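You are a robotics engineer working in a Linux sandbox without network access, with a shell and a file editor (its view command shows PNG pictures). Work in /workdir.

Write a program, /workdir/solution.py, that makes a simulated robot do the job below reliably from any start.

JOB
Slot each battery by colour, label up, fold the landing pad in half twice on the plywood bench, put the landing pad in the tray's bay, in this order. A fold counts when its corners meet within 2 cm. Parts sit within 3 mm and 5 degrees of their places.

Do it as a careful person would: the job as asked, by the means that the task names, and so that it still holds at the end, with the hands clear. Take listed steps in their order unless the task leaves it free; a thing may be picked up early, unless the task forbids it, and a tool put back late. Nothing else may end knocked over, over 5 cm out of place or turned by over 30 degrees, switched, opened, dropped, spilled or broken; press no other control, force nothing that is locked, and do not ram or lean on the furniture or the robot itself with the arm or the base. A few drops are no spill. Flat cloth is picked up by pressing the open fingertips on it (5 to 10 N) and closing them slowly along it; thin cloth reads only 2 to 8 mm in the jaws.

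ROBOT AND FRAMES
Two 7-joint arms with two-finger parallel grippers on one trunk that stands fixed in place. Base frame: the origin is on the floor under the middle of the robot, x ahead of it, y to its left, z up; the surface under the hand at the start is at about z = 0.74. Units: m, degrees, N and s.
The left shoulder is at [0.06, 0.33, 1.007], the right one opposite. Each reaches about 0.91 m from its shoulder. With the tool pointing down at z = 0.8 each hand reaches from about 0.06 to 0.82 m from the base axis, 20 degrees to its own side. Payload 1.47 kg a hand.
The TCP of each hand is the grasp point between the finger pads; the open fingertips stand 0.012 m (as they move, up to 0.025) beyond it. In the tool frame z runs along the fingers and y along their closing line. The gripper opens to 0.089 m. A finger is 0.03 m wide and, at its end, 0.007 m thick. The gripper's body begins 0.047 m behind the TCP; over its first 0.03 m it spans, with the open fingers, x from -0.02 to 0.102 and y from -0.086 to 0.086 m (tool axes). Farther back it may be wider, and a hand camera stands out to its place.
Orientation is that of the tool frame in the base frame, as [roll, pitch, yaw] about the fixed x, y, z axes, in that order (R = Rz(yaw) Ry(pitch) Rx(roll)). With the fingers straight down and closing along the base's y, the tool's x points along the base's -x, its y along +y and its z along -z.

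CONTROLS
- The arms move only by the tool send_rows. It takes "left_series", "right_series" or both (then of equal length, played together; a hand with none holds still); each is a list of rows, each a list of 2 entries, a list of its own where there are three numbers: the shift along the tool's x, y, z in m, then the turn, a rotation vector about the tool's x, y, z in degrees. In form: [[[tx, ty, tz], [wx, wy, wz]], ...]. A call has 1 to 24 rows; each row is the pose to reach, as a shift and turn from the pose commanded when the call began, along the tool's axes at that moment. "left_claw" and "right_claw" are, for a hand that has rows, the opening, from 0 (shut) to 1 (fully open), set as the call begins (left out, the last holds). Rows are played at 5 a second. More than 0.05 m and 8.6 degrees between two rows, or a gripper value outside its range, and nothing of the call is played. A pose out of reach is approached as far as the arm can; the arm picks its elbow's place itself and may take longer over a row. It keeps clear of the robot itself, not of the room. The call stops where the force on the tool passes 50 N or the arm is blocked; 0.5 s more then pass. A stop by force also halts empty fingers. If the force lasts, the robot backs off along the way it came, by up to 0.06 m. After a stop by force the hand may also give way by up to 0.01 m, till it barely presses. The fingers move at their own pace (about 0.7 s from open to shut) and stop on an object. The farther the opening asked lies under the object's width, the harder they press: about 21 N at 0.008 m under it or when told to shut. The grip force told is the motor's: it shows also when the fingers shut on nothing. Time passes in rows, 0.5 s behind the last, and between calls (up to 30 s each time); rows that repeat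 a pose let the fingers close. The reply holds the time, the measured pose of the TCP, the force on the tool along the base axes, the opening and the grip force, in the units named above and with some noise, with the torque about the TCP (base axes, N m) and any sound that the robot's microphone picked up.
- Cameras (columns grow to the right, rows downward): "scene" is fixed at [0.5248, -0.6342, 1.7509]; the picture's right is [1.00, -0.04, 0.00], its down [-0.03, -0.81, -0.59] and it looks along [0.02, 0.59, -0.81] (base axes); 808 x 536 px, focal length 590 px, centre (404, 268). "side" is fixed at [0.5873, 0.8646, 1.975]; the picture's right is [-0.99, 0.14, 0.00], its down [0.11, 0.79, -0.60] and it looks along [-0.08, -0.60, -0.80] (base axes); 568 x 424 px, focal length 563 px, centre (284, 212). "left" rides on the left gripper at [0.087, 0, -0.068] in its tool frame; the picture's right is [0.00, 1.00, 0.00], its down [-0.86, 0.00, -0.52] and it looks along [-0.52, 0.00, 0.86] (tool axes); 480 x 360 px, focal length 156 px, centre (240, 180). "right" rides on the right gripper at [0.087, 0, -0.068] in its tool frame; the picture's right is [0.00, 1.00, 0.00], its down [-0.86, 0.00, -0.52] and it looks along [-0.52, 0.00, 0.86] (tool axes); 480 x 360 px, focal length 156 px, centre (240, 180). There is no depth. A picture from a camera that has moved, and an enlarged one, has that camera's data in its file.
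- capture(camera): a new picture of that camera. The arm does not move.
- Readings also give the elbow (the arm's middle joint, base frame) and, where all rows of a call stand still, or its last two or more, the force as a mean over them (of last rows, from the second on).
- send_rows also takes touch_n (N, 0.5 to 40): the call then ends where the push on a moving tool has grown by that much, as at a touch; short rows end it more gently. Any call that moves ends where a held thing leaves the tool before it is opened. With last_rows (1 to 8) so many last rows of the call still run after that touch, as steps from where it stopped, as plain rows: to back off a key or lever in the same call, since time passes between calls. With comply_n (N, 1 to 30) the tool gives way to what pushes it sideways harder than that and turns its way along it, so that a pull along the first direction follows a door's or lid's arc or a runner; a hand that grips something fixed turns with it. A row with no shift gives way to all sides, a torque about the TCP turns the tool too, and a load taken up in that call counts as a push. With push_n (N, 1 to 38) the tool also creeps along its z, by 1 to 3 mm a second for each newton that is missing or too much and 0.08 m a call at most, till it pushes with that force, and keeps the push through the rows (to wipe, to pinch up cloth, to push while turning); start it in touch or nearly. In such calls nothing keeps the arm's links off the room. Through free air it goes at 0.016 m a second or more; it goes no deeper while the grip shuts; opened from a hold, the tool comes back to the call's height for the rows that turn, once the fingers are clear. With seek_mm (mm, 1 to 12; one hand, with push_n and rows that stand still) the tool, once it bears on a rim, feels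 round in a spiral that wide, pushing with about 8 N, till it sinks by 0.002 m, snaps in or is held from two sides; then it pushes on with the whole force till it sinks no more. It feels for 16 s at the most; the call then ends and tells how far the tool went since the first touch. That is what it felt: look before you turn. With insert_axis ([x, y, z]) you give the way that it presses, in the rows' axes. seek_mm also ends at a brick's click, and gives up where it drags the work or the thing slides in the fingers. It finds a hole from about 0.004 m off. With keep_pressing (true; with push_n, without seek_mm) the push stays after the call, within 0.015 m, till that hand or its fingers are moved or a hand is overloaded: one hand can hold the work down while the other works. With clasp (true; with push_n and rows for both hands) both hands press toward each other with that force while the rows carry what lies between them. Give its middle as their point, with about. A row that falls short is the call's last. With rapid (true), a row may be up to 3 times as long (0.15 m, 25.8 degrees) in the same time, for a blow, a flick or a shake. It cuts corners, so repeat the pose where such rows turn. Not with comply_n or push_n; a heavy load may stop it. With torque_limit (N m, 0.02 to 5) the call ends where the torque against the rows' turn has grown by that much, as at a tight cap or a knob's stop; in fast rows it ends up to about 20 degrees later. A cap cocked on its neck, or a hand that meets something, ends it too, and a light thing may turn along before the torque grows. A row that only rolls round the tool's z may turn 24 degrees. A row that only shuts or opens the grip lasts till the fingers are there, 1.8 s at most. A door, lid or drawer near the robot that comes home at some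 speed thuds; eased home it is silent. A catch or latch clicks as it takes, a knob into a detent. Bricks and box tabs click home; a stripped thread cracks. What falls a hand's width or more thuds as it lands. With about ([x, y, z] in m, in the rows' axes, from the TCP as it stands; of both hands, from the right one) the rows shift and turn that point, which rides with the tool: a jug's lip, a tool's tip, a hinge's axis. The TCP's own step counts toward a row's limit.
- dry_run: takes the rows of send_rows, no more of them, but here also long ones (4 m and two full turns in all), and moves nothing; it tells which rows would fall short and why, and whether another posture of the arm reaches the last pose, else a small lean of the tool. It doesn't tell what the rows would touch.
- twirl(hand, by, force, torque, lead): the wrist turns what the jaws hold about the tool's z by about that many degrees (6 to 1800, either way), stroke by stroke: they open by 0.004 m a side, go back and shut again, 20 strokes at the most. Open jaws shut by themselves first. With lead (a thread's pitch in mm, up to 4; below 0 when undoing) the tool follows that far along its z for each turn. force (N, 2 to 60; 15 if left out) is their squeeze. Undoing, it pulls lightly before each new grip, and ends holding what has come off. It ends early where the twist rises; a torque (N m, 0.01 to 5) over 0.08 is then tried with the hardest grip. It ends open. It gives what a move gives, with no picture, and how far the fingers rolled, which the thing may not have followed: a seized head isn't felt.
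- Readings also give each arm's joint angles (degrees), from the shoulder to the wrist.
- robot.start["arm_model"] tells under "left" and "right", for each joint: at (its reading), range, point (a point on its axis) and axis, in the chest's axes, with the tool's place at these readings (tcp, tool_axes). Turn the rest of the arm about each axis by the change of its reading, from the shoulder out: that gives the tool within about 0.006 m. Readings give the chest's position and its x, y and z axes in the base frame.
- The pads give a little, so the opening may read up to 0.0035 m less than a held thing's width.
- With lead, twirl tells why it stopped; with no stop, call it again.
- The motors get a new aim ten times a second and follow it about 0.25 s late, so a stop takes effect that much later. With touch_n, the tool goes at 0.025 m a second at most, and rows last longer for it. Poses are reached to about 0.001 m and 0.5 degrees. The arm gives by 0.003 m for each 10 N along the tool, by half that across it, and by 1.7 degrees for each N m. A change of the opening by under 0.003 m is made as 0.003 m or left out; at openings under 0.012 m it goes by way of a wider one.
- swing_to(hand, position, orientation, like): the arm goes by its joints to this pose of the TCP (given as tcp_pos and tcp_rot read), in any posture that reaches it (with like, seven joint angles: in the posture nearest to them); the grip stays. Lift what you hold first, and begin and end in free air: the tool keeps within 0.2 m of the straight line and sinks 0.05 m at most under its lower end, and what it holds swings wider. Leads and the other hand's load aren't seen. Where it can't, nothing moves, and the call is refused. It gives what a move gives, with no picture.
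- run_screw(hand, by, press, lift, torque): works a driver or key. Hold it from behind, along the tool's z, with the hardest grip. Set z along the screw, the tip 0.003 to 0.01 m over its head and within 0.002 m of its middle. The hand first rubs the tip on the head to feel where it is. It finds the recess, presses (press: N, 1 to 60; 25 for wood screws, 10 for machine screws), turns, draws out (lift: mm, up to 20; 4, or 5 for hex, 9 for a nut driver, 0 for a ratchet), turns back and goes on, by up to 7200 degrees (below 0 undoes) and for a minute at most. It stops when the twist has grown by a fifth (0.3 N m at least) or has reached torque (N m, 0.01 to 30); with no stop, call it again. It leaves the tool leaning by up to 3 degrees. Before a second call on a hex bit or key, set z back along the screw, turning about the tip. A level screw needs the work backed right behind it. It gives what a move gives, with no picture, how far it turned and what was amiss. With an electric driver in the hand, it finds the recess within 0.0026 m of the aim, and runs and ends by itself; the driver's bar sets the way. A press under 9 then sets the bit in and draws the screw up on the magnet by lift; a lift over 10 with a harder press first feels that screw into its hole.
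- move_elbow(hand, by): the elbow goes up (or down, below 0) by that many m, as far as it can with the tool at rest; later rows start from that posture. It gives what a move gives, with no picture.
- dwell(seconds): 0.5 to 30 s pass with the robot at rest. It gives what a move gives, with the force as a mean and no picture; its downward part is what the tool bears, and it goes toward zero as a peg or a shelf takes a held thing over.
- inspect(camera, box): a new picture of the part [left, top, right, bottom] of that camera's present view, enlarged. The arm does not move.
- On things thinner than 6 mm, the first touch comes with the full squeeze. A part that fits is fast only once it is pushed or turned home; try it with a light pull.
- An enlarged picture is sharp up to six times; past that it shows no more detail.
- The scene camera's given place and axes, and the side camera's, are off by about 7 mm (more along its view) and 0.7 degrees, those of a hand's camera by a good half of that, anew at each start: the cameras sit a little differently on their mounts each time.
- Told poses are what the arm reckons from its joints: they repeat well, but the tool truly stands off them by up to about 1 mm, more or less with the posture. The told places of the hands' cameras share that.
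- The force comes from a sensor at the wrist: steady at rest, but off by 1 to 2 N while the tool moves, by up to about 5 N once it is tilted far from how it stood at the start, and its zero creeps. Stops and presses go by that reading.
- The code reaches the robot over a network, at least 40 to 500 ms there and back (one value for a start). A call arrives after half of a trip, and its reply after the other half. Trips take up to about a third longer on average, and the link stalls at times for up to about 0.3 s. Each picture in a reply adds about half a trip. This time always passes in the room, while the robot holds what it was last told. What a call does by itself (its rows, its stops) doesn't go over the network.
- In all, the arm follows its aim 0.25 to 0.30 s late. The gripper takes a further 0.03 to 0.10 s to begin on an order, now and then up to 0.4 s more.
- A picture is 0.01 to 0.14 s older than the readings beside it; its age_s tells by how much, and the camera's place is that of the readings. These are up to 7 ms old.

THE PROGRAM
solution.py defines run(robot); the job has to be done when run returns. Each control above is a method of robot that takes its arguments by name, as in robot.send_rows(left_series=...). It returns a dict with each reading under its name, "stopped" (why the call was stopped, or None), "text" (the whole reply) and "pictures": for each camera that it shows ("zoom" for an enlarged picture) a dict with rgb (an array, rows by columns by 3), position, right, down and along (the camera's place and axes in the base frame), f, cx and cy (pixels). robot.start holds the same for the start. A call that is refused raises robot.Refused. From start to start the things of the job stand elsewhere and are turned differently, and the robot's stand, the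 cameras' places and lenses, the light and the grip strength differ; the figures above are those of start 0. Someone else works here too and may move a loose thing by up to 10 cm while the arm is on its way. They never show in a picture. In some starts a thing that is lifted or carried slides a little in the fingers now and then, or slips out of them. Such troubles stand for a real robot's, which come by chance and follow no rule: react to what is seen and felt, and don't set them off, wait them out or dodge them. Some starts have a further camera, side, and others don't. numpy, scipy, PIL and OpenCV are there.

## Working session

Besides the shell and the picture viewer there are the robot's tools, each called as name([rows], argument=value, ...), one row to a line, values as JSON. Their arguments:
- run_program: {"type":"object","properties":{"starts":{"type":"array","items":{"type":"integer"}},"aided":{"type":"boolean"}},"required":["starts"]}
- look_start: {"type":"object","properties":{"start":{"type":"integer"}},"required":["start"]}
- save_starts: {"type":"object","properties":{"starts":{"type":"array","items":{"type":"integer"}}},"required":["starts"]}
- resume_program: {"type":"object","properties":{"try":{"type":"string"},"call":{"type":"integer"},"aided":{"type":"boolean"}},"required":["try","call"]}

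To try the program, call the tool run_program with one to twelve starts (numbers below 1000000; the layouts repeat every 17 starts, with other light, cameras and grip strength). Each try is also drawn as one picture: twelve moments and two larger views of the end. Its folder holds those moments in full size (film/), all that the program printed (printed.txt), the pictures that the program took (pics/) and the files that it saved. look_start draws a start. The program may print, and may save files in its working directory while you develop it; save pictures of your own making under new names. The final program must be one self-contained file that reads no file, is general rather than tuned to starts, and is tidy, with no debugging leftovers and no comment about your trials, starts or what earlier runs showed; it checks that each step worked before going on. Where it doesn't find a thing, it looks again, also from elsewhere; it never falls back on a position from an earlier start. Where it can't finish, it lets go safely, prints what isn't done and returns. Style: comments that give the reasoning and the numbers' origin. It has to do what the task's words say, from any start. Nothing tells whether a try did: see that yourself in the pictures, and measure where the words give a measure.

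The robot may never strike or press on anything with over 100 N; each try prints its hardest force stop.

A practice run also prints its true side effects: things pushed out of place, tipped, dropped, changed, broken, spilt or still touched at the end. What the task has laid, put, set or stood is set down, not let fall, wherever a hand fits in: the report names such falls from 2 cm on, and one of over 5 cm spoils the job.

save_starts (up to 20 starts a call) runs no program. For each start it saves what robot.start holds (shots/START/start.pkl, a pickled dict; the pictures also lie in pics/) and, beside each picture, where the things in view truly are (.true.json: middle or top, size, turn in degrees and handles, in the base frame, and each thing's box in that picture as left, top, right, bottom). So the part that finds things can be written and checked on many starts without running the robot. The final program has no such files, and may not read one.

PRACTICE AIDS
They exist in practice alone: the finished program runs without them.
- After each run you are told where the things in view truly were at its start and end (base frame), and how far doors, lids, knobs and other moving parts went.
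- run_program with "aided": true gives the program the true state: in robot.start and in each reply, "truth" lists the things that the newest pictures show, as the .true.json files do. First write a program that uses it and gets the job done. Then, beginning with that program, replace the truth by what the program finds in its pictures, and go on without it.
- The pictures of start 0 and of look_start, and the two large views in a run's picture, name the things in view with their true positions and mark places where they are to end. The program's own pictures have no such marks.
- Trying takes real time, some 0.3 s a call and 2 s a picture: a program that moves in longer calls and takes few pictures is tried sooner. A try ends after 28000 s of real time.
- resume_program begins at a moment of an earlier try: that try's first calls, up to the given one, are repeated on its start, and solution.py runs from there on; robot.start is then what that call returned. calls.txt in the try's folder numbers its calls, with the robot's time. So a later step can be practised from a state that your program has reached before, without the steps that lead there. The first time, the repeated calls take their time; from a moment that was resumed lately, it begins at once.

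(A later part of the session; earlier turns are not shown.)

```bash
cd /workdir; cat src/b_vision.py src/c_arms.py
```

```text
# ---------------------------------------------------------------- pictures

def axes_of(pose):
    """Rows x, y, z of a flat thing whose pose is (x, y, z, yaw, pitch)."""
    return Rotation.from_euler("ZY", pose[3:5], degrees=True).as_matrix().T


def point_on(pose, x, y=0.0, z=0.0):
    return pose[:3] + np.array([x, y, z]) @ axes_of(pose)


def wrapped(angle, period=360.0):
    return (angle + period / 2) % period - period / 2


class View:
    """A picture with its camera, corrected by the mount's error (shift, rotation vector)."""

    def __init__(self, picture, mount, gains):
        self.rgb = picture["rgb"].astype(np.float32) * np.float32(gains)
        self.f = picture["f"]
        self.centre = np.array([picture["cx"], picture["cy"]]) - 0.5
        self.told_place = np.array(picture["position"])
        self.told_axes = np.array([picture[name] for name in ("right", "down", "along")])
        self.remount(mount)

    def remount(self, mount):
        self.mount = mount
        self.place = self.told_place + mount[:3] @ self.told_axes
        self.axes = Rotation.from_rotvec(-mount[3:], degrees=True).as_matrix() @ self.told_axes
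        return self

    def project(self, points):
        d = (points - self.place) @ self.axes.T
        return self.centre + self.f * d[..., :2] / np.maximum(d[..., 2:], 1e-3)

    def on_plane(self, pixels, origin, normal):
        rays = (pixels - self.centre) / self.f @ self.axes[:2] + self.axes[2]
        return self.place + rays * ((origin - self.place) @ normal / (rays @ normal))[..., None]

    def sample(self, points):
        """Colours at a 2-D array of points; NaN outside the picture."""
        uv = self.project(points).astype(np.float32)
        return cv2.remap(self.rgb, uv[..., 0], uv[..., 1], cv2.INTER_LINEAR,
                         borderValue=(np.nan,) * 3)

    def plan(self, pose, xs, ys, cell):
        """The colours and the points of a grid laid in the plane of a pose."""
        x, y = (np.arange(lo + cell / 2, hi, cell) for lo, hi in (xs, ys))
        axes = axes_of(pose)
        points = pose[:3] + x[:, None, None] * axes[0] + y[None, :, None] * axes[1]
        return self.sample(points), points

    def colour(self, pose, xs, ys):
        rgb = self.plan(pose, xs, ys, 0.001)[0].reshape(-1, 3)
        rgb = rgb[np.isfinite(rgb[:, 0])]
        return np.median(rgb, axis=0) if len(rgb) else np.ones(3)


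def chroma(rgb):
    """Colour apart from brightness: (0, 0) for grey."""
    r, g, b = np.moveaxis(np.log(np.maximum(rgb, 4.0)), -1, 0)
    return np.stack([r - g, b - g], axis=-1)


def paint(rgb):
    """High on white, pink, green and blue, even in shadow; low on black and on yellow print."""
    r, g, b = np.moveaxis(rgb, -1, 0)
    return b + 2 * np.abs(r - 1.2 * g + 0.2 * b) + np.maximum(b - g, 0)


def wood_gains(view):
    """Channel gains that give the bench, the commonest bright thing in view, plywood's colour."""
    rgb = view.plan(np.array([0, 0, BENCH, 0, 0]), (0.3, 0.95), (-0.7, 0.5), 0.005)[0]
    rgb = rgb[np.isfinite(rgb[..., 0])]
    rgb = rgb[rgb[:, 1] > 0.75 * np.percentile(rgb[:, 1], 75)]
    return np.array([190.0, 155.0, 110.0]) / np.median(rgb, axis=0)


def slopes(image, faint):
    """Gradients scaled to unit length, so that glare and shadow don't matter, unless faint."""
    image = cv2.GaussianBlur(image, (0, 0), 0.6)
    g = np.nan_to_num(np.dstack(np.gradient(image)))
    return (g / np.sqrt((g ** 2).sum(axis=2, keepdims=True) + faint ** 2)).astype(np.float32)


class Mark:
    """A flat pattern of known size: rectangles on a plain ground, each (x0, x1, y0, y1, shade).

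    All of them make the template by which it is found; the sides of the first few, which are
    sharp, then give its pose to a fraction of a millimetre.
    """

    def __init__(self, ground, rectangles, sharp):
        self.ground, self.rectangles = ground, rectangles
        self.darker = ground[4] > rectangles[0][4]
        points, normals = [], []
        for x0, x1, y0, y1, _ in rectangles[:sharp]:
            for t in np.linspace(0.15, 0.85, 4):
                x, y = x0 + t * (x1 - x0), y0 + t * (y1 - y0)
                points += [(x0, y, 0), (x1, y, 0), (x, y0, 0), (x, y1, 0)]
                normals += [(-1, 0, 0), (1, 0, 0), (0, -1, 0), (0, 1, 0)]
        self.points, self.normals = np.array(points), np.array(normals, float)

    def template(self, cell):
        x0, x1, y0, y1, shade = self.ground
        x, y = (np.arange(lo + cell / 2, hi, cell) for lo, hi in ((x0, x1), (y0, y1)))
        image = np.full((len(x), len(y)), shade, np.float32)
        for a, b, c, d, tone in self.rectangles:
            cover = np.outer(*(np.clip(np.minimum(t - lo, hi - t) / cell + 0.5, 0, 1)
                               for t, lo, hi in ((x, a, b), (y, c, d))))
            image += cover * (tone - image)
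        g = np.dstack(np.gradient(image))
        return (g / np.linalg.norm(g, axis=2).sum()).astype(np.float32)

    def search(self, view, middle, radius, heights, yaws, cell=0.001, least=0.58):
        """Level poses, best first, at which the picture's slopes agree with the template's."""
        template, (x0, x1, y0, y1, _) = self.template(cell), self.ground
        found = []
        for z, yaw in product(heights, yaws):
            pose = np.r_[middle[:2], z, yaw, 0.0]
            rgb, points = view.plan(pose, (x0 - radius, x1 + radius),
                                    (y0 - radius, y1 + radius), cell)
            # The strongest channel is high for every paint, blue too, and low for black.
            score = cv2.matchTemplate(slopes(rgb.max(axis=2), 4.0), template, cv2.TM_CCORR)
            peaks = (score > least) & (score == cv2.dilate(score, np.ones((9, 9))))
            corner = np.array([x0 + cell / 2, y0 + cell / 2, 0]) @ axes_of(pose)
            found += [(score[i, j], np.r_[points[i, j] - corner, yaw, 0.0])
                      for i, j in np.argwhere(peaks)]
        return [pose for _, pose in sorted(found, key=lambda hit: -hit[0])]

    def edges(self, view, pose, reach, cone=90):
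        """Pixels of the steepest step within reach of each edge point, and which are real.

        Only points within cone degrees of straight below the camera count.
        """
        axes = axes_of(pose)
        points, normals = pose[:3] + self.points @ axes, self.normals @ axes
        across = np.linspace(-1.3, 1.3, 53) * reach
        lines = points[:, None] + across[None, :, None] * normals[:, None]
        along = np.cross(normals, axes[2])[:, None]
        profile = paint(np.mean([view.sample(lines + t * along)
                                 for t in np.linspace(-0.002, 0.002, 7)], axis=0))
        rays = view.place - points
        steep = rays[:, 2] > np.cos(np.radians(cone)) * np.linalg.norm(rays, axis=1)
        inside = np.isfinite(profile).all(axis=1) & steep
        profile = np.nan_to_num(profile) * (1 if self.darker else -1)
        slope = gaussian_filter1d(profile, 2.0, axis=1, order=1)
        row, best = np.arange(len(points)), slope[:, 6:-6].argmax(axis=1) + 6
        a, b, c = (slope[row, best + k] for k in (-1, 0, 1))
        between = np.clip(0.5 * (a - c) / np.minimum(a - 2 * b + c, -1e-6), -1, 1)
        shift = across[best] + between * (across[1] - across[0])
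        step = profile[row, best + 6] - profile[row, best - 6]
        return view.project(points + shift[:, None] * normals), inside & (step > 8)

    def solve(self, sightings, pose, free):
        """Least squares over the free ones of the pose's 5 and the mount's 6 numbers.

        Returns the pose, the mount, and how many edge points fit to 0.5 mm.
        """
        unit = np.r_[[0.004] * 3, 4.0, 4.0, [0.004] * 3, [0.4] * 3]
        first = np.r_[pose, sightings[0][0].mount]

        def state(step):
            x = first.copy()
            x[free] += step * unit[free]
            return x

        def misfit(step):
            x = state(step)
            axes, errors = axes_of(x), []
            for view, pixels, real in sightings:
                seen = (view.remount(x[5:]).on_plane(pixels, x[:3], axes[2]) - x[:3]) @ axes.T
                errors.append(((seen - self.points) * self.normals).sum(axis=1)[real])
            # The mount's error is about one unit in each number, which serves as its prior.
            return np.r_[np.concatenate(errors) / 0.00025, x[5:] / unit[5:], 0.1 * step]

        step = np.zeros(len(free))
        for loss in ("soft_l1", "cauchy"):
            step = least_squares(misfit, step, loss=loss).x
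        x = state(step)
        return x[:5], x[5:], int((np.abs(misfit(step)[:-6 - len(free)]) < 2).sum())

    def fit(self, view, pose, free=(0, 1, 3), reaches=(0.0025, 0.002, 0.0015), cone=90):
        """The refined pose, the number of edge points that bear it out, and those points."""
        for reach in reaches:
            sighting = (view, *self.edges(view, pose, reach, cone))
            pose, _, support = self.solve([sighting], pose, list(free))
        return pose, support, sighting


# Four bright strips on black foam; a black label with a line of yellow print on a bright pack.
STRIPS = Mark((-0.013, 0.06, -0.148, 0.148, 0.0),
              [(-0.0081, 0.0081, y - 0.0291, y + 0.0291, 1.0) for y in SLOT_Y], sharp=4)
YELLOW_PRINT = (-0.0166, 0.0166, -0.009, -0.0023)
LABEL = Mark((-0.035, 0.024, -0.0165, 0.0165, 1.0),
             [(-0.01923, 0.01923, -0.01382, 0.01382, 0.0), YELLOW_PRINT + (0.8,),
              (-0.0166, 0.0035, 0.004, 0.008, 0.4)], sharp=1)

Pack = namedtuple("Pack", "label slot")


def middle_of(label):
    """The middle of a pack's top, from its label's pose."""
    return point_on(label, -LABEL_OFFSET)


def slot_for(rgb, strip_chromas):
    """The strip that has this colour. Glare pales a colour but keeps its hue."""
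    c = chroma(rgb)
    errors = [np.linalg.norm(c - s * np.clip(c @ s / (s @ s + 1e-9), 0.3, 1.6))
              for s in strip_chromas]
    return int(np.argmin(errors))


def packs_in(view, middle, radius, strip_chromas, floors=(BENCH,)):
    """The packs that lie label up on one of the floors, within radius of a point."""
    packs = []
    for label in LABEL.search(view, middle, radius, np.add(floors, PACK[2]), range(0, 360, 8)):
        if any(np.linalg.norm(label[:2] - pack.label[:2]) < 0.03 for pack in packs):
            continue
        ink, black = (view.plan(label, YELLOW_PRINT[:2], ys, 0.001)[0].mean(axis=(0, 1))
                      for ys in (YELLOW_PRINT[2:], (0.0, 0.012)))
        body = view.colour(label, (-0.032, -0.022), (-0.012, 0.012))
        ink_yellow, black_yellow = (rgb[:2].min() - rgb[2] for rgb in (ink, black))
        if ink_yellow > black_yellow + 20 and black_yellow < 15 and black.max() < 0.8 * body.max():
            packs.append(Pack(label, slot_for(body, strip_chromas)))
    return packs


# ---------------------------------------------------------------- arms

def hand_pose(xy, z, yaw, tilt=(0.0, 0.0)):
    """A hand's pose: TCP, yaw from tool-down, and a tilt (rotation vector about base x, y).

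    Yaw is not wrapped. It runs from 0 to 330 for the left wrist and from 0 to -330 for the
    right one, so that a straight line between two poses never meets the wrist's stop.
    """
    return np.r_[xy[:2], z, yaw, tilt]


def attitude(pose):
    return (Rotation.from_rotvec([pose[4], pose[5], 0], degrees=True)
            * Rotation.from_euler("z", pose[3], degrees=True) * TOOL_DOWN)


def pose_from(position, rotation, near_yaw):
    z = rotation.apply([0, 0, 1])
    tilt = np.array([z[1], -z[0], 0]) * np.arccos(np.clip(-z[2], -1, 1)) / (np.hypot(*z[:2]) + 1e-9)
    yaw = (Rotation.from_rotvec(-tilt) * rotation * TOOL_DOWN.inv()).as_rotvec(degrees=True)[2]
    return np.r_[position, near_yaw + wrapped(yaw - near_yaw), np.degrees(tilt[:2])]


def at_height(pose, z):
    return np.r_[pose[:2], z, pose[3:]]


def camera_at(place, yaw):
    """The upright hand pose that puts the hand's camera at a place."""
    tcp = place - attitude(hand_pose((0, 0), 0, yaw)).apply(CAMERA_ON_TOOL)
    return hand_pose(tcp, tcp[2], yaw)


def leaning(degrees, heading):
    """The tilt that points the fingers toward a heading and takes the wrist the other way."""
    return degrees * np.array([np.sin(np.radians(heading)), -np.cos(np.radians(heading))])


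def overreach(hand, pose):
    """By how much the wrist would be too far from the shoulder; below 0 where it isn't."""
    wrist = pose[:3] - attitude(pose).apply([0, 0, WRIST])
    return np.linalg.norm(wrist - np.r_[SHOULDER[hand], 1.007]) - REACH


def within_reach(hand, pose):
    """The pose, drawn toward the shoulder as far as need be."""
    pose = pose.copy()
    while overreach(hand, pose) > 0:
        pose[:2] += 0.01 * (SHOULDER[hand] - pose[:2])
    return pose


class Arms:
    """The robot's controls in terms of poses in the base frame, and its cameras as views."""

    def __init__(self, robot):
        self.robot, self.reply = robot, robot.start
        self.mounts = {camera: np.zeros(6) for camera in ("left", "right", "scene")}
        self.gains = {}
        self.aims = {hand: self.pose(hand) for hand in SIDE}

    def pose(self, hand):
        joints = self.reply[hand + "_joint angles"]
        rotation = Rotation.from_euler("xyz", self.reply[hand + "_tcp_rot"], degrees=True)
        # With the elbow up, joints 1, 3 and 7 are about upright and add up to the yaw.
        rough_yaw = SIDE[hand] * (180 + joints[6] - joints[0] - joints[2])
        return pose_from(np.array(self.reply[hand + "_tcp_pos"]), rotation, rough_yaw)

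    def width(self, hand):
        return self.reply[hand + "_grip_width"]

    def swing(self, hand, pose):
        """Go through free air into the elbow-up posture, in which the joints have most room."""
        x, y = pose[:2] - SHOULDER[hand]
        inward = -SIDE[hand] * np.degrees(np.arctan2(y, x))
        like = [inward, 0, 0, 110, 0, 70, SIDE[hand] * pose[3] - 180 + inward]
        self.reply = self.robot.swing_to(
            hand=hand, position=pose[:3].tolist(), like=[float(q) for q in like],
            orientation=attitude(pose).as_euler("xyz", degrees=True).tolist())
        self.aims[hand] = self.pose(hand)

    def play(self, poses, openings=None, **options):
        """One call: a row for each pose of each hand. Returns why it stopped early, or None."""
        for hand, series in poses.items():
            now = self.aims[hand]
            back = attitude(now).inv()
            options[hand + "_series"] = [
                [back.apply(pose[:3] - now[:3]).tolist(),
                 (back * attitude(pose)).as_rotvec(degrees=True).tolist()] for pose in series]
        for hand, opening in (openings or {}).items():
            options[hand + "_claw"] = float(np.clip(opening / FULL_OPENING, 0, 1))
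        self.reply = self.robot.send_rows(**options)
        stopped = self.reply["stopped"]
        for hand, series in poses.items():
            # Rows count from the commanded pose, round which the measured one jitters by a
            # millimetre. So keep the last row as the aim, unless the hand didn't get there.
            error = self.pose(hand) - series[-1]
            astray = np.linalg.norm(error[:3]) > 0.006 or np.linalg.norm(error[3:]) > 3
            self.aims[hand] = series[-1] + error * (1.0 if stopped or astray else 0.15)
        return stopped

    def go(self, paths, step=0.04, openings=None, **options):
        """Follow each hand's waypoints, in step with one another, by step (m) a row at most."""
        stops = np.array([[self.aims[hand], *path] for hand, path in paths.items()])
        rows = []
        for k in range(stops.shape[1] - 1):
            leg = stops[:, k + 1] - stops[:, k]
            count = 1 + int(max(np.linalg.norm(leg[:, :3], axis=1).max() / step,
                                np.linalg.norm(leg[:, 3:], axis=1).max() / 7.0))
            rows += [stops[:, k] + leg * (i + 1) / count for i in range(count)]
        for first in range(0, len(rows), 24):
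            series = np.array(rows[first:first + 24]).swapaxes(0, 1)
            stopped = self.play(dict(zip(paths, series)), openings, **options)
            if stopped:
                return stopped
        return None

    def move(self, hand, *path, opening=None, **options):
        openings = None if opening is None else {hand: opening}
        return self.go({hand: path}, openings=openings, **options)

    def set_opening(self, hand, opening):
        self.play({hand: [self.aims[hand]]}, {hand: opening})

    def travel(self, hand, pose, height, **options):
        """Up to a clear height, across, and down to the pose."""
        now = self.aims[hand]
        path = [at_height(now, height)] if now[2] < height - 0.005 else []
        if pose[2] < height - 0.005:
            path.append(at_height(pose, height))
        return self.move(hand, *path, pose, **options)

    def park(self, hand):
        """To the near side of the bench, clear of the other hand and of the work."""
        self.travel(hand, hand_pose((0.36, 0.45 * SIDE[hand]), 1.0, 90 * SIDE[hand]), 0.88)

    def look(self, camera, around=None, radius=0.0):
        """A new view: the whole picture, or enlarged on a level square around a point."""
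        picture = self.robot.capture(camera=camera)["pictures"][camera]
        if camera not in self.gains:
            self.gains[camera] = wood_gains(View(picture, self.mounts[camera], np.ones(3)))
        view = View(picture, self.mounts[camera], self.gains[camera])
        if around is None:
            return view
        square = np.array([[-1, -1, 0], [-1, 1, 0], [1, -1, 0], [1, 1, 0]]) * np.r_[radius * np.ones(2), 0]
        pixels, size = view.project(around[:3] + square), np.array(view.rgb.shape[1::-1])
        half = size / 2 * np.clip((np.ptp(pixels, axis=0) / size).max(), 1 / 6, 1)
        middle = np.clip((pixels.min(axis=0) + pixels.max(axis=0)) / 2, half, size - half)
        box = [int(v) for v in np.r_[middle - half, middle + half]]
        picture = self.robot.inspect(camera=camera, box=box)["pictures"]["zoom"]
        return View(picture, self.mounts[camera], self.gains[camera])


def calibrate(arms, hand, mark, pose, stations, span):
    """Find the error of a hand camera's mount, by seeing one mark from several sides.

    As told, the camera is several millimetres off, and a pocket leaves only one to spare.
    Returns the mark's pose, or None if the views don't agree: the mark may have been moved.
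    """
    views, sightings = [], []
    for station in stations:
        arms.move(hand, within_reach(hand, station))
        views.append(arms.look(hand, pose, span))
        hits = mark.search(views[-1], pose, 0.025, pose[2] + np.linspace(-0.014, 0.014, 5),
                           pose[3] + np.array([-4, 0, 4]), least=0.5)
        if not hits:
            return None
        sightings.append(mark.fit(views[-1], hits[0], (0, 1, 2, 3), (0.003, 0.002, 0.0015))[2])
    free = [0, 1, 3, 5, 6, 7, 8, 9, 10]
    pose, mount, _ = mark.solve(sightings, pose, free)
    sightings = [(view.remount(mount), *mark.edges(view, pose, 0.002)) for view in views]
    pose, mount, support = mark.solve(sightings, pose, free)
    if support < 0.6 * len(views) * len(mark.points):
        return None
    arms.mounts[hand] = mount
    return pose
```

```bash
cd /workdir; cat src/d_packs.py; cat dev/y0.py dev/z2.py dev/k.py dev/wrap.py dev/trace.py dev/ps.sh dev/zz.sh
```

```text
# ---------------------------------------------------------------- the packs

Tray = namedtuple("Tray", "pose chromas")
Grip = namedtuple("Grip", "hand pose width")

HOVER = BENCH + 0.11    # the fingertips clear a slotted pack by 4 cm; the camera sees 33 deg aslant
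GRIP_BELOW_TOP = 0.016  # a slotted pack stands 19 mm out of the foam
CARRY_FLOOR = TRAY_RIM + 0.007   # a carried pack's underside: low, so that a slip does no harm
LANE_X = -0.075         # in the tray's frame: bare bench between the tray and the robot
# Places of the right camera, 0.3 m over the packs, that between them see all the bench aslant.
SURVEY = [(0.42, -0.03), (0.42, 0.17), (0.42, -0.3), (0.6, 0.05), (0.58, 0.22), (0.62, -0.25),
          (0.3, 0.0)]


def find_tray(arms):
    """Find the colour strips, and calibrate the right camera on them."""
    for xy in ((0.56, -0.25), (0.52, -0.45), (0.52, -0.05)):
        arms.swing("right", hand_pose(xy, 1.02, -180))
        hits = STRIPS.search(arms.look("right"), np.array(xy), 0.35, [FOAM], range(-42, 43, 3),
                             cell=0.002)
        if not hits:
            continue
        stations = [camera_at(point_on(hits[0], *offset), yaw) for offset, yaw in (
            ((0, -0.06, 0.27), -270), ((0.02, 0, 0.19), -180), ((0.03, 0.15, 0.15), -90),
            ((0, 0.06, 0.27), -90))]
        pose = calibrate(arms, "right", STRIPS, hits[0], stations, (0.04, 0.16))
        if pose is not None:
            view = arms.look("right")
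            return Tray(pose, [chroma(view.colour(pose, (-0.005, 0.005), (y - 0.02, y + 0.02)))
                               for y in SLOT_Y])
    raise Unfinished("I can't find the tray")


def survey(arms, tray, wanted, near=None):
    """Look from place after place till the wanted packs are seen: {slot: label pose}."""
    spots = SURVEY if near is None else [near[:2] + (-0.08, 0.12), near[:2] + (0.05, 0.15)] + SURVEY
    found = {}
    for x, y in spots:
        station = within_reach("right", camera_at(np.array([x, y, BENCH + 0.33]), -90))
        arms.travel("right", station, HOVER, opening=FULL_OPENING)
        view = arms.look("right")
        for pack in packs_in(view, view.place[:2] + (0.1, -0.08), 0.25, tray.chromas):
            found.setdefault(pack.slot, pack.label)
        if set(wanted) <= set(found):
            break
    return {slot: found[slot] for slot in wanted if slot in found}


def calibrate_left(arms, labels):
    """Calibrate the left camera on the label that is nearest to it. True if that worked."""
    label = min(labels.values(), key=lambda pose: np.linalg.norm(pose[:2] - SHOULDER["left"]))
    stations = [camera_at(label[:3] + (-0.1, -0.04, 0.2), 90)]
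    stations += [hand_pose(label, HOVER, yaw) for yaw in (90, 180, 270)]
    arms.park("right")
    done = calibrate(arms, "left", LABEL, label, stations, 0.05) is not None
    arms.park("left")
    return done


def outside(points, pose, xs, ys):
    """How far the nearest of some points lies outside a rectangle in the frame of a pose."""
    x, y, _ = ((points - pose[:3]) @ axes_of(np.r_[pose[:4], 0]).T).T
    return np.maximum(np.maximum(xs[0] - x, x - xs[1]), np.maximum(ys[0] - y, y - ys[1])).min()


def finger_room(grip, tray, others):
    """The gap between the open fingers (30 by 7 mm) and the tray or the other packs."""
    half = grip.width / 2 + 0.007
    corners = [(x, y, TIP) for x in (-0.015, 0, 0.015) for y in (-half - 0.007, -half, half, half + 0.007)]
    points = grip.pose[:3] + attitude(grip.pose).apply(corners)
    gaps = [outside(points, np.r_[middle_of(label), label[3:]], (-0.031, 0.031), (-0.017, 0.017))
            for label in others]
    if grip.pose[2] - TIP < FOAM:
        gaps.append(outside(points, tray.pose, TRAY_X, TRAY_Y))
    return min(gaps, default=1.0)


def grips_on(label):
    """All grips on a pack. The first is the one for slotting: right hand, upright, across it.

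    The others only serve to bring it nearer: by its ends, with the left hand, or leaning round
    the jaws' closing line, which keeps the pads flat on the pack and adds up to 0.14 m of reach.
    """
    top = middle_of(label)
    for lean, hand, turn in product((0, 20, 35), ("right", "left"), (0, 180, 90, 270)):
        yaw = 90 * SIDE[hand] + wrapped(label[3] - 90, 180) + SIDE[hand] * turn
        yaw = SIDE[hand] * (SIDE[hand] * yaw % 360)
        if abs(yaw) < 300:
            pose = hand_pose(top, 0, yaw, leaning(lean, yaw + 180))
            pose[:3] = top - (0, 0, GRIP_BELOW_TOP) - attitude(pose).apply([0, 0, TIP])
            yield Grip(hand, pose, PACK[0] if turn % 180 else PACK[1])


def choose_grip(label, tray, others):
    """The first grip within reach that has room for the fingers, and its place in that order."""
    grips = [(rank, grip) for rank, grip in enumerate(grips_on(label))
             if overreach(grip.hand, grip.pose) < 0]
    if not grips:
        raise Unfinished("a pack lies out of reach")
    return max(grips, key=lambda item: (min(finger_room(item[1], tray, others), 0.001), -item[0]))


def look_closely(arms, tray, slot, label):
    """The label's exact pose, seen from the right hand hovering over it; None if it is gone."""
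    yaw = -90 + wrapped(label[3] - 90, 180)
    station = hand_pose(middle_of(label), HOVER + label[2] - BENCH - PACK[2], yaw)
    if overreach("right", station) > 0:
        station = within_reach("right", hand_pose(station, station[2] + 0.03, -90))
    arms.travel("right", station, HOVER, opening=0.048)
    view = arms.look("right", label, 0.06)
    for pack in packs_in(view, label, 0.04, tray.chromas, (BENCH, POCKET_FLOOR, FOAM)):
        if pack.slot == slot:
            pose, support, _ = LABEL.fit(view, pack.label, (0, 1, 2, 3, 4))
            if abs(pose[2] - BENCH - PACK[2]) < 0.003:
                pose, support, _ = LABEL.fit(view, np.r_[pose[:2], BENCH + PACK[2], pose[3], 0])
            return pose if support >= 10 else None
    return None


def take(arms, grip):
    """Lower the open fingers round a pack and shut them. True if they hold its width."""
    hand, above = grip.hand, at_height(grip.pose, grip.pose[2] + 0.03)
    arms.travel(hand, above, max(HOVER, above[2]), opening=grip.width + 0.014)
    if not arms.move(hand, grip.pose, grip.pose, touch_n=4):
        arms.set_opening(hand, 0)
        if abs(arms.width(hand) - grip.width) < 0.004:
            return True
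    let_go(arms, hand, grip.width)
    return False


def let_go(arms, hand, width):
    arms.set_opening(hand, width + 0.011)
    arms.move(hand, at_height(arms.aims[hand], max(HOVER, arms.aims[hand][2] + 0.03)))


def set_down(arms, grip):
    """Lower the held pack till the bench takes it, and let go."""
    if arms.width(grip.hand) > 0.02:
        arms.move(grip.hand, at_height(arms.aims[grip.hand], BENCH + 0.035), step=0.005, touch_n=3)
    let_go(arms, grip.hand, grip.width)


def bring_nearer(arms, tray, grip, label):
    """Move a pack that is awkward to take onto the lane. Returns where it should be now."""
    spot = point_on(tray.pose, LANE_X - 0.02, TRAY_Y[1])
    if grip.hand == "left":
        spot[1] = max(spot[1], -0.15)
        arms.park("right")
    if take(arms, grip):
        high = at_height(grip.pose, grip.pose[2] + POCKET_FLOOR + PACK[2] + 0.008 - (label[2] - PACK[2]))
        there = high + np.r_[spot[:2] - middle_of(label)[:2], np.zeros(4)]
        arms.move(grip.hand, high, np.r_[there[0], high[1:]], there, step=0.03)
        label = label + np.r_[arms.pose(grip.hand)[:2] - grip.pose[:2], np.zeros(3)]
        label[2] = BENCH + PACK[2]
        set_down(arms, grip)
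    if grip.hand == "left":
        arms.park("left")
    return label


def seated(tray_pose, slot, floor=POCKET_FLOOR):
    """The label's pose when the pack is on this floor at its pocket, readable from the robot."""
    pocket = point_on(tray_pose, POCKET_X, SLOT_Y[slot] - LABEL_OFFSET)
    return np.r_[pocket[:2], floor + PACK[2], tray_pose[3] - 90, 0]


class Held:
    """A pack in the right hand. The jaws square and centre it; the hover told the rest."""

    def __init__(self, arms, label):
        self.arms, pose = arms, arms.pose("right")
        self.turn = round((label[3] - pose[3]) / 180) * 180
        self.offset = attitude(pose).inv().apply(label[:3] - pose[:3]) * (1, 0, 1)

    def label(self):
        pose = self.arms.pose("right")
        return np.r_[pose[:3] + attitude(pose).apply(self.offset), pose[3] + self.turn, 0]

    def hand_for(self, label):
        pose = hand_pose(label, label[2], (label[3] - self.turn) % 360 - 360)
        pose[:3] -= attitude(pose).apply(self.offset)
        return pose

    def look(self):
        """A view of the pack and what is below it; None if it has slid or is gone."""
        if self.arms.width("right") < 0.02:
            return None
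        expected = self.label()
        view = self.arms.look("right", expected, 0.06)
        seen, support, _ = LABEL.fit(view, expected, (0, 1), (0.003, 0.002, 0.0015))
        along, across, _ = attitude(self.arms.pose("right")).inv().apply(seen[:3] - expected[:3])
        if support < 8 or abs(along) > 0.0015 or abs(across) > 0.002:
            return None
        # Sideways it can't have moved: that is the camera's own error, which the strips share.
        self.offset[1] += across
        return view


def carry_and_insert(arms, tray, slot, held):
    """Carry the held pack along the lane and lower it into its pocket. True if it went in."""
    over = held.hand_for(seated(tray.pose, slot, CARRY_FLOOR))
    lane = hand_pose(point_on(tray.pose, LANE_X, SLOT_Y[slot]), over[2], over[3])
    start = at_height(arms.aims["right"], max(over[2], arms.aims["right"][2] + 0.02))
    corner = hand_pose((lane[0], start[1]), start[2], lane[3])
    if arms.move("right", start, corner, lane, step=0.03) or held.look() is None:
        return False
    top = held.hand_for(seated(tray.pose, slot, FOAM + 0.005))
    stopped = arms.move("right", over, top, step=0.03)
    for _ in range(3):
        view = None if stopped else held.look()
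        if view is None:
            break
        # Strips seen more aslant than 42 degrees are partly behind the fingers.
        pose, support, _ = STRIPS.fit(view, tray.pose, (0, 1), cone=42)
        if support < 5:
            break
        top = held.hand_for(seated(pose, slot, FOAM + 0.005))
        bottom = held.hand_for(seated(pose, slot))
        arms.move("right", top, top)
        arms.move("right", at_height(bottom, bottom[2] - 0.003), step=0.003, touch_n=3)
        if arms.pose("right")[2] < bottom[2] + 0.004:
            let_go(arms, "right", PACK[1])
            return True
        stopped = arms.move("right", top)
    if arms.width("right") > 0.02:
        high = over[2] + 0.015
        arms.move("right", at_height(arms.aims["right"], high), at_height(lane, high), step=0.03)
    return False


def is_slotted(tray, slot, label):
    """Within 2.5 mm and 4 degrees of its place, a little inside what the job allows."""
    goal = seated(tray.pose, slot)
    return (label is not None and abs(wrapped(label[3] - goal[3], 180)) < 4 and abs(label[4]) < 4
            and np.abs(middle_of(label) - middle_of(goal)).max() < 0.0025)


def refind_tray(arms, tray):
    """The tray as it stands now: it is light, and a touch can shift it."""
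    arms.travel("right", camera_at(point_on(tray.pose, -0.02, 0.1, 0.22), -90), HOVER)
    view = arms.look("right", tray.pose, (0.1, 0.2))
    hits = STRIPS.search(view, tray.pose, 0.12, [FOAM], tray.pose[3] + np.arange(-30, 31, 2),
                         cell=0.0015)
    return tray._replace(pose=STRIPS.fit(view, hits[0])[0]) if hits else find_tray(arms)


def slot_one(arms, tray, slot, labels):
    """One try at one pack. Updates labels with where it was last seen; True once it is in."""
    label = look_closely(arms, tray, slot, labels[slot])
    if label is None:
        labels.update(survey(arms, tray, [slot], labels[slot]))
        return False
    labels[slot] = label
    if is_slotted(tray, slot, label):
        return True
    rank, grip = choose_grip(label, tray, [labels[k] for k in labels if k != slot])
    if rank > 0 or abs(label[4]) > 2:
        labels[slot] = bring_nearer(arms, tray, grip, label)
    elif take(arms, grip):
        held = Held(arms, label)
        if carry_and_insert(arms, tray, slot, held):
            labels[slot] = seated(tray.pose, slot)
            return is_slotted(tray, slot, look_closely(arms, tray, slot, labels[slot]))
        labels[slot] = np.r_[held.label()[:2], BENCH + PACK[2], held.label()[3:]]
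        set_down(arms, grip)
    return False


def slot_packs(arms, tray):
    """Slot all four packs, the nearest first so that none is carried over another."""
    slots = range(len(SLOT_Y))
    for _ in range(3):
        labels = survey(arms, tray, slots)
        if labels and calibrate_left(arms, labels):
            break
    else:
        raise Unfinished("I can't make out the packs")
    todo = list(slots)
    for _ in range(30):
        if not todo:
            return tray
        labels.update(survey(arms, tray, [k for k in todo if k not in labels]) if set(todo) - set(labels) else {})
        seen = [k for k in todo if k in labels]
        if not seen:
            break
        slot = min(seen, key=lambda k: labels[k][0])
        if slot_one(arms, tray, slot, labels):
            todo.remove(slot)
        else:
            tray = refind_tray(arms, tray)
    raise Unfinished(f"{len(todo)} of the packs aren't in their slots")


TRACE = []
def padlog(arms, tag, cam='scene'):
    if 'truth' not in PROXY.start: return
    arms.robot.capture(camera=cam)
    t = true('landing')
    if t is None: log('@@', tag, 'none'); return
    C = np.array(t['own_corners'])
    turn = 0 if C[3, 1] < -0.1 and C[3, 0] > 0.5 else SKEW
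    r = lambda v: (1000 * np.r_[frame(turn) @ v[:2], v[2]]).round().astype(int).tolist()
    D = lambda a, b: round(1000 * np.linalg.norm(C[a] - C[b]))
    mm = lambda p: (p * 1000).round().astype(int).tolist()
    if D(2, 3) > 100: log('@@', tag, 'R', r(C[1] - C[2]), 'L', r(C[0] - C[3]), 'C2', mm(C[2]), 'C3', mm(C[3]))
    else: log('@@', tag, *[f'C{k} {r(C[k] - C[3])}' for k in (0, 1, 2)], 'MAX', max(D(a, b) for a in range(4) for b in range(4)), 'xy', max(round(1000 * np.linalg.norm((C[a] - C[b])[:2])) for a in range(4) for b in range(4)), 'C3', mm(C[3]), 'open', t['lies_open'], 'top', t['top_z'])
    return C
def _after(name, tag=None):
    if name not in globals(): return
    f = globals()[name]
    def w(arms, *a, **k):
        if name == 'pat': padlog(arms, 'before_pat')
        r = f(arms, *a, **k); padlog(arms, tag or name); return r
    globals()[name] = w
for _n, _t in dict(draw_nearer='DN', fold_toward_robot='F1', fold_to_left='F2', take_spine='TS', pat='pat', lay_in_bay='BAY').items(): _after(_n, _t)
_pinch = pinch
def pinch(arms, poses, *a, **k):
    _pinch(arms, poses, *a, **k); log('@@ w', *[round(1000 * arms.width(h), 1) for h in poses])
_has = has_shape
def has_shape(o, size):
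    r = _has(o, size); log('   shape', o.middle, o.size, round(o.turn, 1), round(o.area / np.prod(o.size), 3), r); return r
_be = bench_edge
def bench_edge(arms):
    r = _be(arms); log('@@ edge', round(r * 1000, 1)); return r
_lc = lower_corners
def lower_corners(*a):
    c = _lc(*a)
    if 'truth' in PROXY.start:
        C = np.array(true('landing')['own_corners'])
        log('@@ hem', round(turn_of(*c), 1), 'x', round(1000 * c[1][0]), 'err', (1000 * (c[0] - C[3, :2])).round().astype(int).tolist(), (1000 * (c[1] - C[2, :2])).round().astype(int).tolist(), 'z', round(1000 * (C[2, 2] - BENCH)))
    return c
_tj = take_jutting_corners
def take_jutting_corners(arms, *a, **k):
    r = _tj(arms, *a, **k); padlog(arms, 'T', 'left'); log('@@ depth', round(1000 * r), 'w', round(1000 * arms.width('left'), 1)); jaws(arms); return r
def quick(robot):
    arms, start = resumed(robot)
    arms.swing("left", hand_pose((0.36, 0.45), 1.0, 90)); arms.swing("right", hand_pose((0.36, -0.35), 1.0, -90))
    t = true('grey')['centre']
    return arms, start, Tray(np.array([t[0] - 0.164, t[1], FOAM, 0, 0]), None)
def corners_now(arms, cam='left'):
    arms.robot.capture(camera=cam); return np.array(true('landing')['own_corners'])
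def joints(arms, tag):
    log('@@ J', tag, *[(np.round(arms.reply[h + '_joint angles']).astype(int).tolist(), ((arms.pose(h) - arms.aims[h]) * [1e3, 1e3, 1e3, 1, 1, 1]).round().astype(int).tolist()) for h in SIDE], arms.reply['stopped'])
def jaws(arms, hand='left', r=0.04):
    p = arms.pose(hand)
    arms.look(hand, p[:3] + attitude(p).apply([0.015, 0, 0.018]), r)
def side_view(arms, xy, hand='left', r=0.035):
    d, n = frame(SKEW)
    arms.travel(hand, hand_pose(xy - 0.02 * d, 0.80, SKEW, leaning(32, SKEW)), 0.85, opening=FULL_OPENING)
    arms.look(hand, np.r_[xy, 0.748], r)
def note(arms, tag):
    padlog(arms, tag, 'left'); jaws(arms)
def DEV(robot):
    globals().update(V)
    arms, start, tray = quick(robot)
    edge = bench_edge(arms)
    near = fold_to_left(arms, fold_toward_robot(arms, edge), edge)
    arms.park('right')
    c = corners_now(arms, 'scene')[:, :2].mean(axis=0)
    side_view(arms, c - 0.015 * unit(SKEW + 90))
KNOWN = [([0.646, -0.225], 21, {'left': [-0.0014, 0.0023, -0.003, 0.0515, -0.0955, -0.287], 'right': [0.0025, -0.0006, -0.0004, 0.643, -0.1038, 0.0307], 'scene': [0.0, 0.0, 0.0, 0.0, 0.0, 0.0]}), ([0.621, -0.187], 18, {'left': [-0.0008, 0.0004, -0.0022, 0.1914, -0.1512, 0.41], 'right': [0.0009, 0.0024, 0.01, 0.1438, -0.1806, -0.1316], 'scene': [0.0, 0.0, 0.0, 0.0, 0.0, 0.0]}), ([0.656, -0.137], 27, {'left': [-0.0, -0.0013, 0.0092, 0.3508, -0.1342, 0.0451], 'right': [-0.0016, -0.0024, -0.0041, -0.0153, -0.1267, 0.256], 'scene': [0.0, 0.0, 0.0, 0.0, 0.0, 0.0]}), ([0.628, -0.166], 26, {'left': [0.0043, 0.0033, 0.0032, 0.5757, -0.2583, -0.1058], 'right': [-0.0016, -0.0001, 0.0018, 0.2049, -0.2499, -0.0151], 'scene': [0.0, 0.0, 0.0, 0.0, 0.0, 0.0]}), ([0.632, -0.166], 22, {'left': [0.0019, 0.002, 0.0033, 0.8674, -0.2291, -0.0953], 'right': [0.0007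, 0.0043, 0.0063, 0.4351, -0.0892, 0.3081], 'scene': [0.0, 0.0, 0.0, 0.0, 0.0, 0.0]}), ([0.635, -0.203], 23, {'left': [0.0008, 0.0028, 0.0014, -0.0814, -0.1843, -0.118], 'right': [0.0041, 0.0002, -0.0015, 0.2811, -0.324, 0.3959], 'scene': [0.0, 0.0, 0.0, 0.0, 0.0, 0.0]}), ([0.624, -0.235], 33, {'left': [0.0049, 0.0001, -0.0012, 0.0151, -0.1709, -0.3779], 'right': [-0.0027, -0.0012, -0.0051, 0.0977, -0.2125, 0.2446], 'scene': [0.0, 0.0, 0.0, 0.0, 0.0, 0.0]}), ([0.667, -0.139], 31, {'left': [-0.0037, -0.0007, 0.0004, -0.0938, -0.1683, -0.1658], 'right': [-0.0021, -0.0011, 0.0041, -0.1201, -0.2799, 0.156], 'scene': [0.0, 0.0, 0.0, 0.0, 0.0, 0.0]})]

def resumed(robot):
    arms = Arms(robot); robot.capture(camera='scene')
    g = true('green')['centre'][:2]
    _, start, m = min(KNOWN, key=lambda r: np.linalg.norm(np.subtract(r[0], g)))
    arms.mounts = {k: np.array(v) for k, v in m.items()}
    PROXY.start['truth'] = PROXY.truth
    return arms, start



# ======================= dev wrapper (not part of the final program)
import pickle as _pk, traceback as _tb, builtins as _bi
np.set_printoptions(precision=4, suppress=True, linewidth=220)
_LOG = open('log.txt', 'w')
def log(*a):
    _bi.print(*a, file=_LOG); _LOG.flush()
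class _Proxy:
    def __init__(s, robot):
        s._r = robot; s.start = dict(robot.start); s.Refused = robot.Refused; s.n = 0; s.pics = {}; s.truth = robot.start.get('truth')
    def __getattr__(s, name):
        def call(**kw):
            import sys
            f = sys._getframe(1); chain = []
            while f and f.f_code.co_name != 'run' and len(chain) < 8:
                chain.append(f.f_code.co_name); f = f.f_back
            r = getattr(s._r, name)(**kw); s.n += 1
            if 'truth' in r: s.truth = r['truth']
            where = '<'.join(c for c in chain if c not in ('play', 'go', 'move', 'travel', 'w', 'slot_one', 'slot_packs'))
            if r.get('pictures'):
                for k, p in r['pictures'].items(): s.pics[s.n] = dict(pic=p, cam=kw.get('camera'), truth=r.get('truth'), where=where)
                log(f'#{s.n} {name} {kw} [{where}]')
            elif 'time_s' in r:
                hs = [h for h in ('left', 'right') if h+'_series' in kw or kw.get('hand') == h]
                opt = {k: (round(v, 2) if isinstance(v, float) else v) for k, v in kw.items() if not k.endswith('series') and k not in ('like', 'position', 'orientation', 'hand')}
                log(f"#{s.n} {r['time_s']} {name if name != 'send_rows' else ''} [{where}] {opt}", *[f"{h[0]}: {r[h+'_tcp_pos']} {r[h+'_tcp_rot']} F{r[h+'_ft_force']} w{r[h+'_grip_width']}/{r[h+'_finger_force']}" for h in hs], ('STOP ' + str(r['stopped'])[11:75]) if r['stopped'] else '', r.get('sound', '') or '')
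                if 'sound' in r['text']: log('      SOUND', [t for t in r['text'].split(chr(10)) if 'sound' in t])
            return r
        return call
def true(name):
    for t in PROXY.truth or []:
        if t['name'].startswith(name): return t
_run = run
def run(robot):
    global PROXY
    PROXY = _Proxy(robot)
    try:
        (DEV if 'DEV' in globals() else _run)(PROXY)
    except BaseException:
        log(_tb.format_exc()); _bi.print(_tb.format_exc()[-150:])
    finally:
        _pk.dump(PROXY.pics, open('pics.pkl', 'wb'))
def _short(v):
    if isinstance(v, View): return 'View'
    if isinstance(v, np.ndarray): return str(v) if v.size < 30 else f'arr{v.shape}'
    if isinstance(v, (Arms,)): return ''
    if isinstance(v, dict): return '{'+', '.join(f'{k}: {_short(x)}' for k, x in v.items())+'}'
    if type(v).__name__ == 'Tray': return 'Tray'+_short(v.pose)
    if isinstance(v, (list, tuple)): return '('+', '.join(_short(x) for x in v[:8])+')'
    if isinstance(v, float): return f'{v:.4f}'
    return str(v)[:80]
def _trace(name, owner=None):
    g = globals()
    if owner is None and name not in g: return
    f = getattr(owner, name) if owner else g[name]
    def w(*a, **k):
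        r = f(*a, **k); log('  >>', name, _short(r)); return r
    w.__name__ = name
    setattr(owner, name, w) if owner else g.__setitem__(name, w)
for _n in TRACE if 'TRACE' in globals() else ('find_tray survey calibrate look_closely choose_grip take bring_nearer carry_and_insert is_slotted refind_tray'.split()): _trace(_n)
if 'TRACE' not in globals():
    _fit = Mark.fit
    def _fit2(self, view, pose, *a, **k):
        r = _fit(self, view, pose, *a, **k); log('     fit', 'L' if self is LABEL else 'S', (r[0]-pose)*[1e3,1e3,1e3,1,1], r[1]); return r
    Mark.fit = _fit2
#!/bin/bash
# compact pad summary
W=400 /workdir/dev/pl.sh $1 "${2:-@@|Unfinished:|STOP[^:]*: the (arm|held)|STOP.*force|Error|Refused}" | sed -E 's/ open [0-9.]+//; s/@@ //' | cut -c1-130 | awk '/^==/{printf "\n%s ",$2; next} NF{printf "| %s ", $0}'; echo
#!/bin/bash
# zz.sh run cols regex starts...: enlarged pictures of several starts
cd /workdir; r=$1; c=$2; re=$3; shift 3; a=""
for s in "$@"; do d=${r}_start$s; a="$a $d:$(grep inspect runs/$d/log.txt | grep -E "$re" | sed -E 's/#([0-9]+).*/\1/' | paste -sd,)"; done
python dev/show.py $c $a
```

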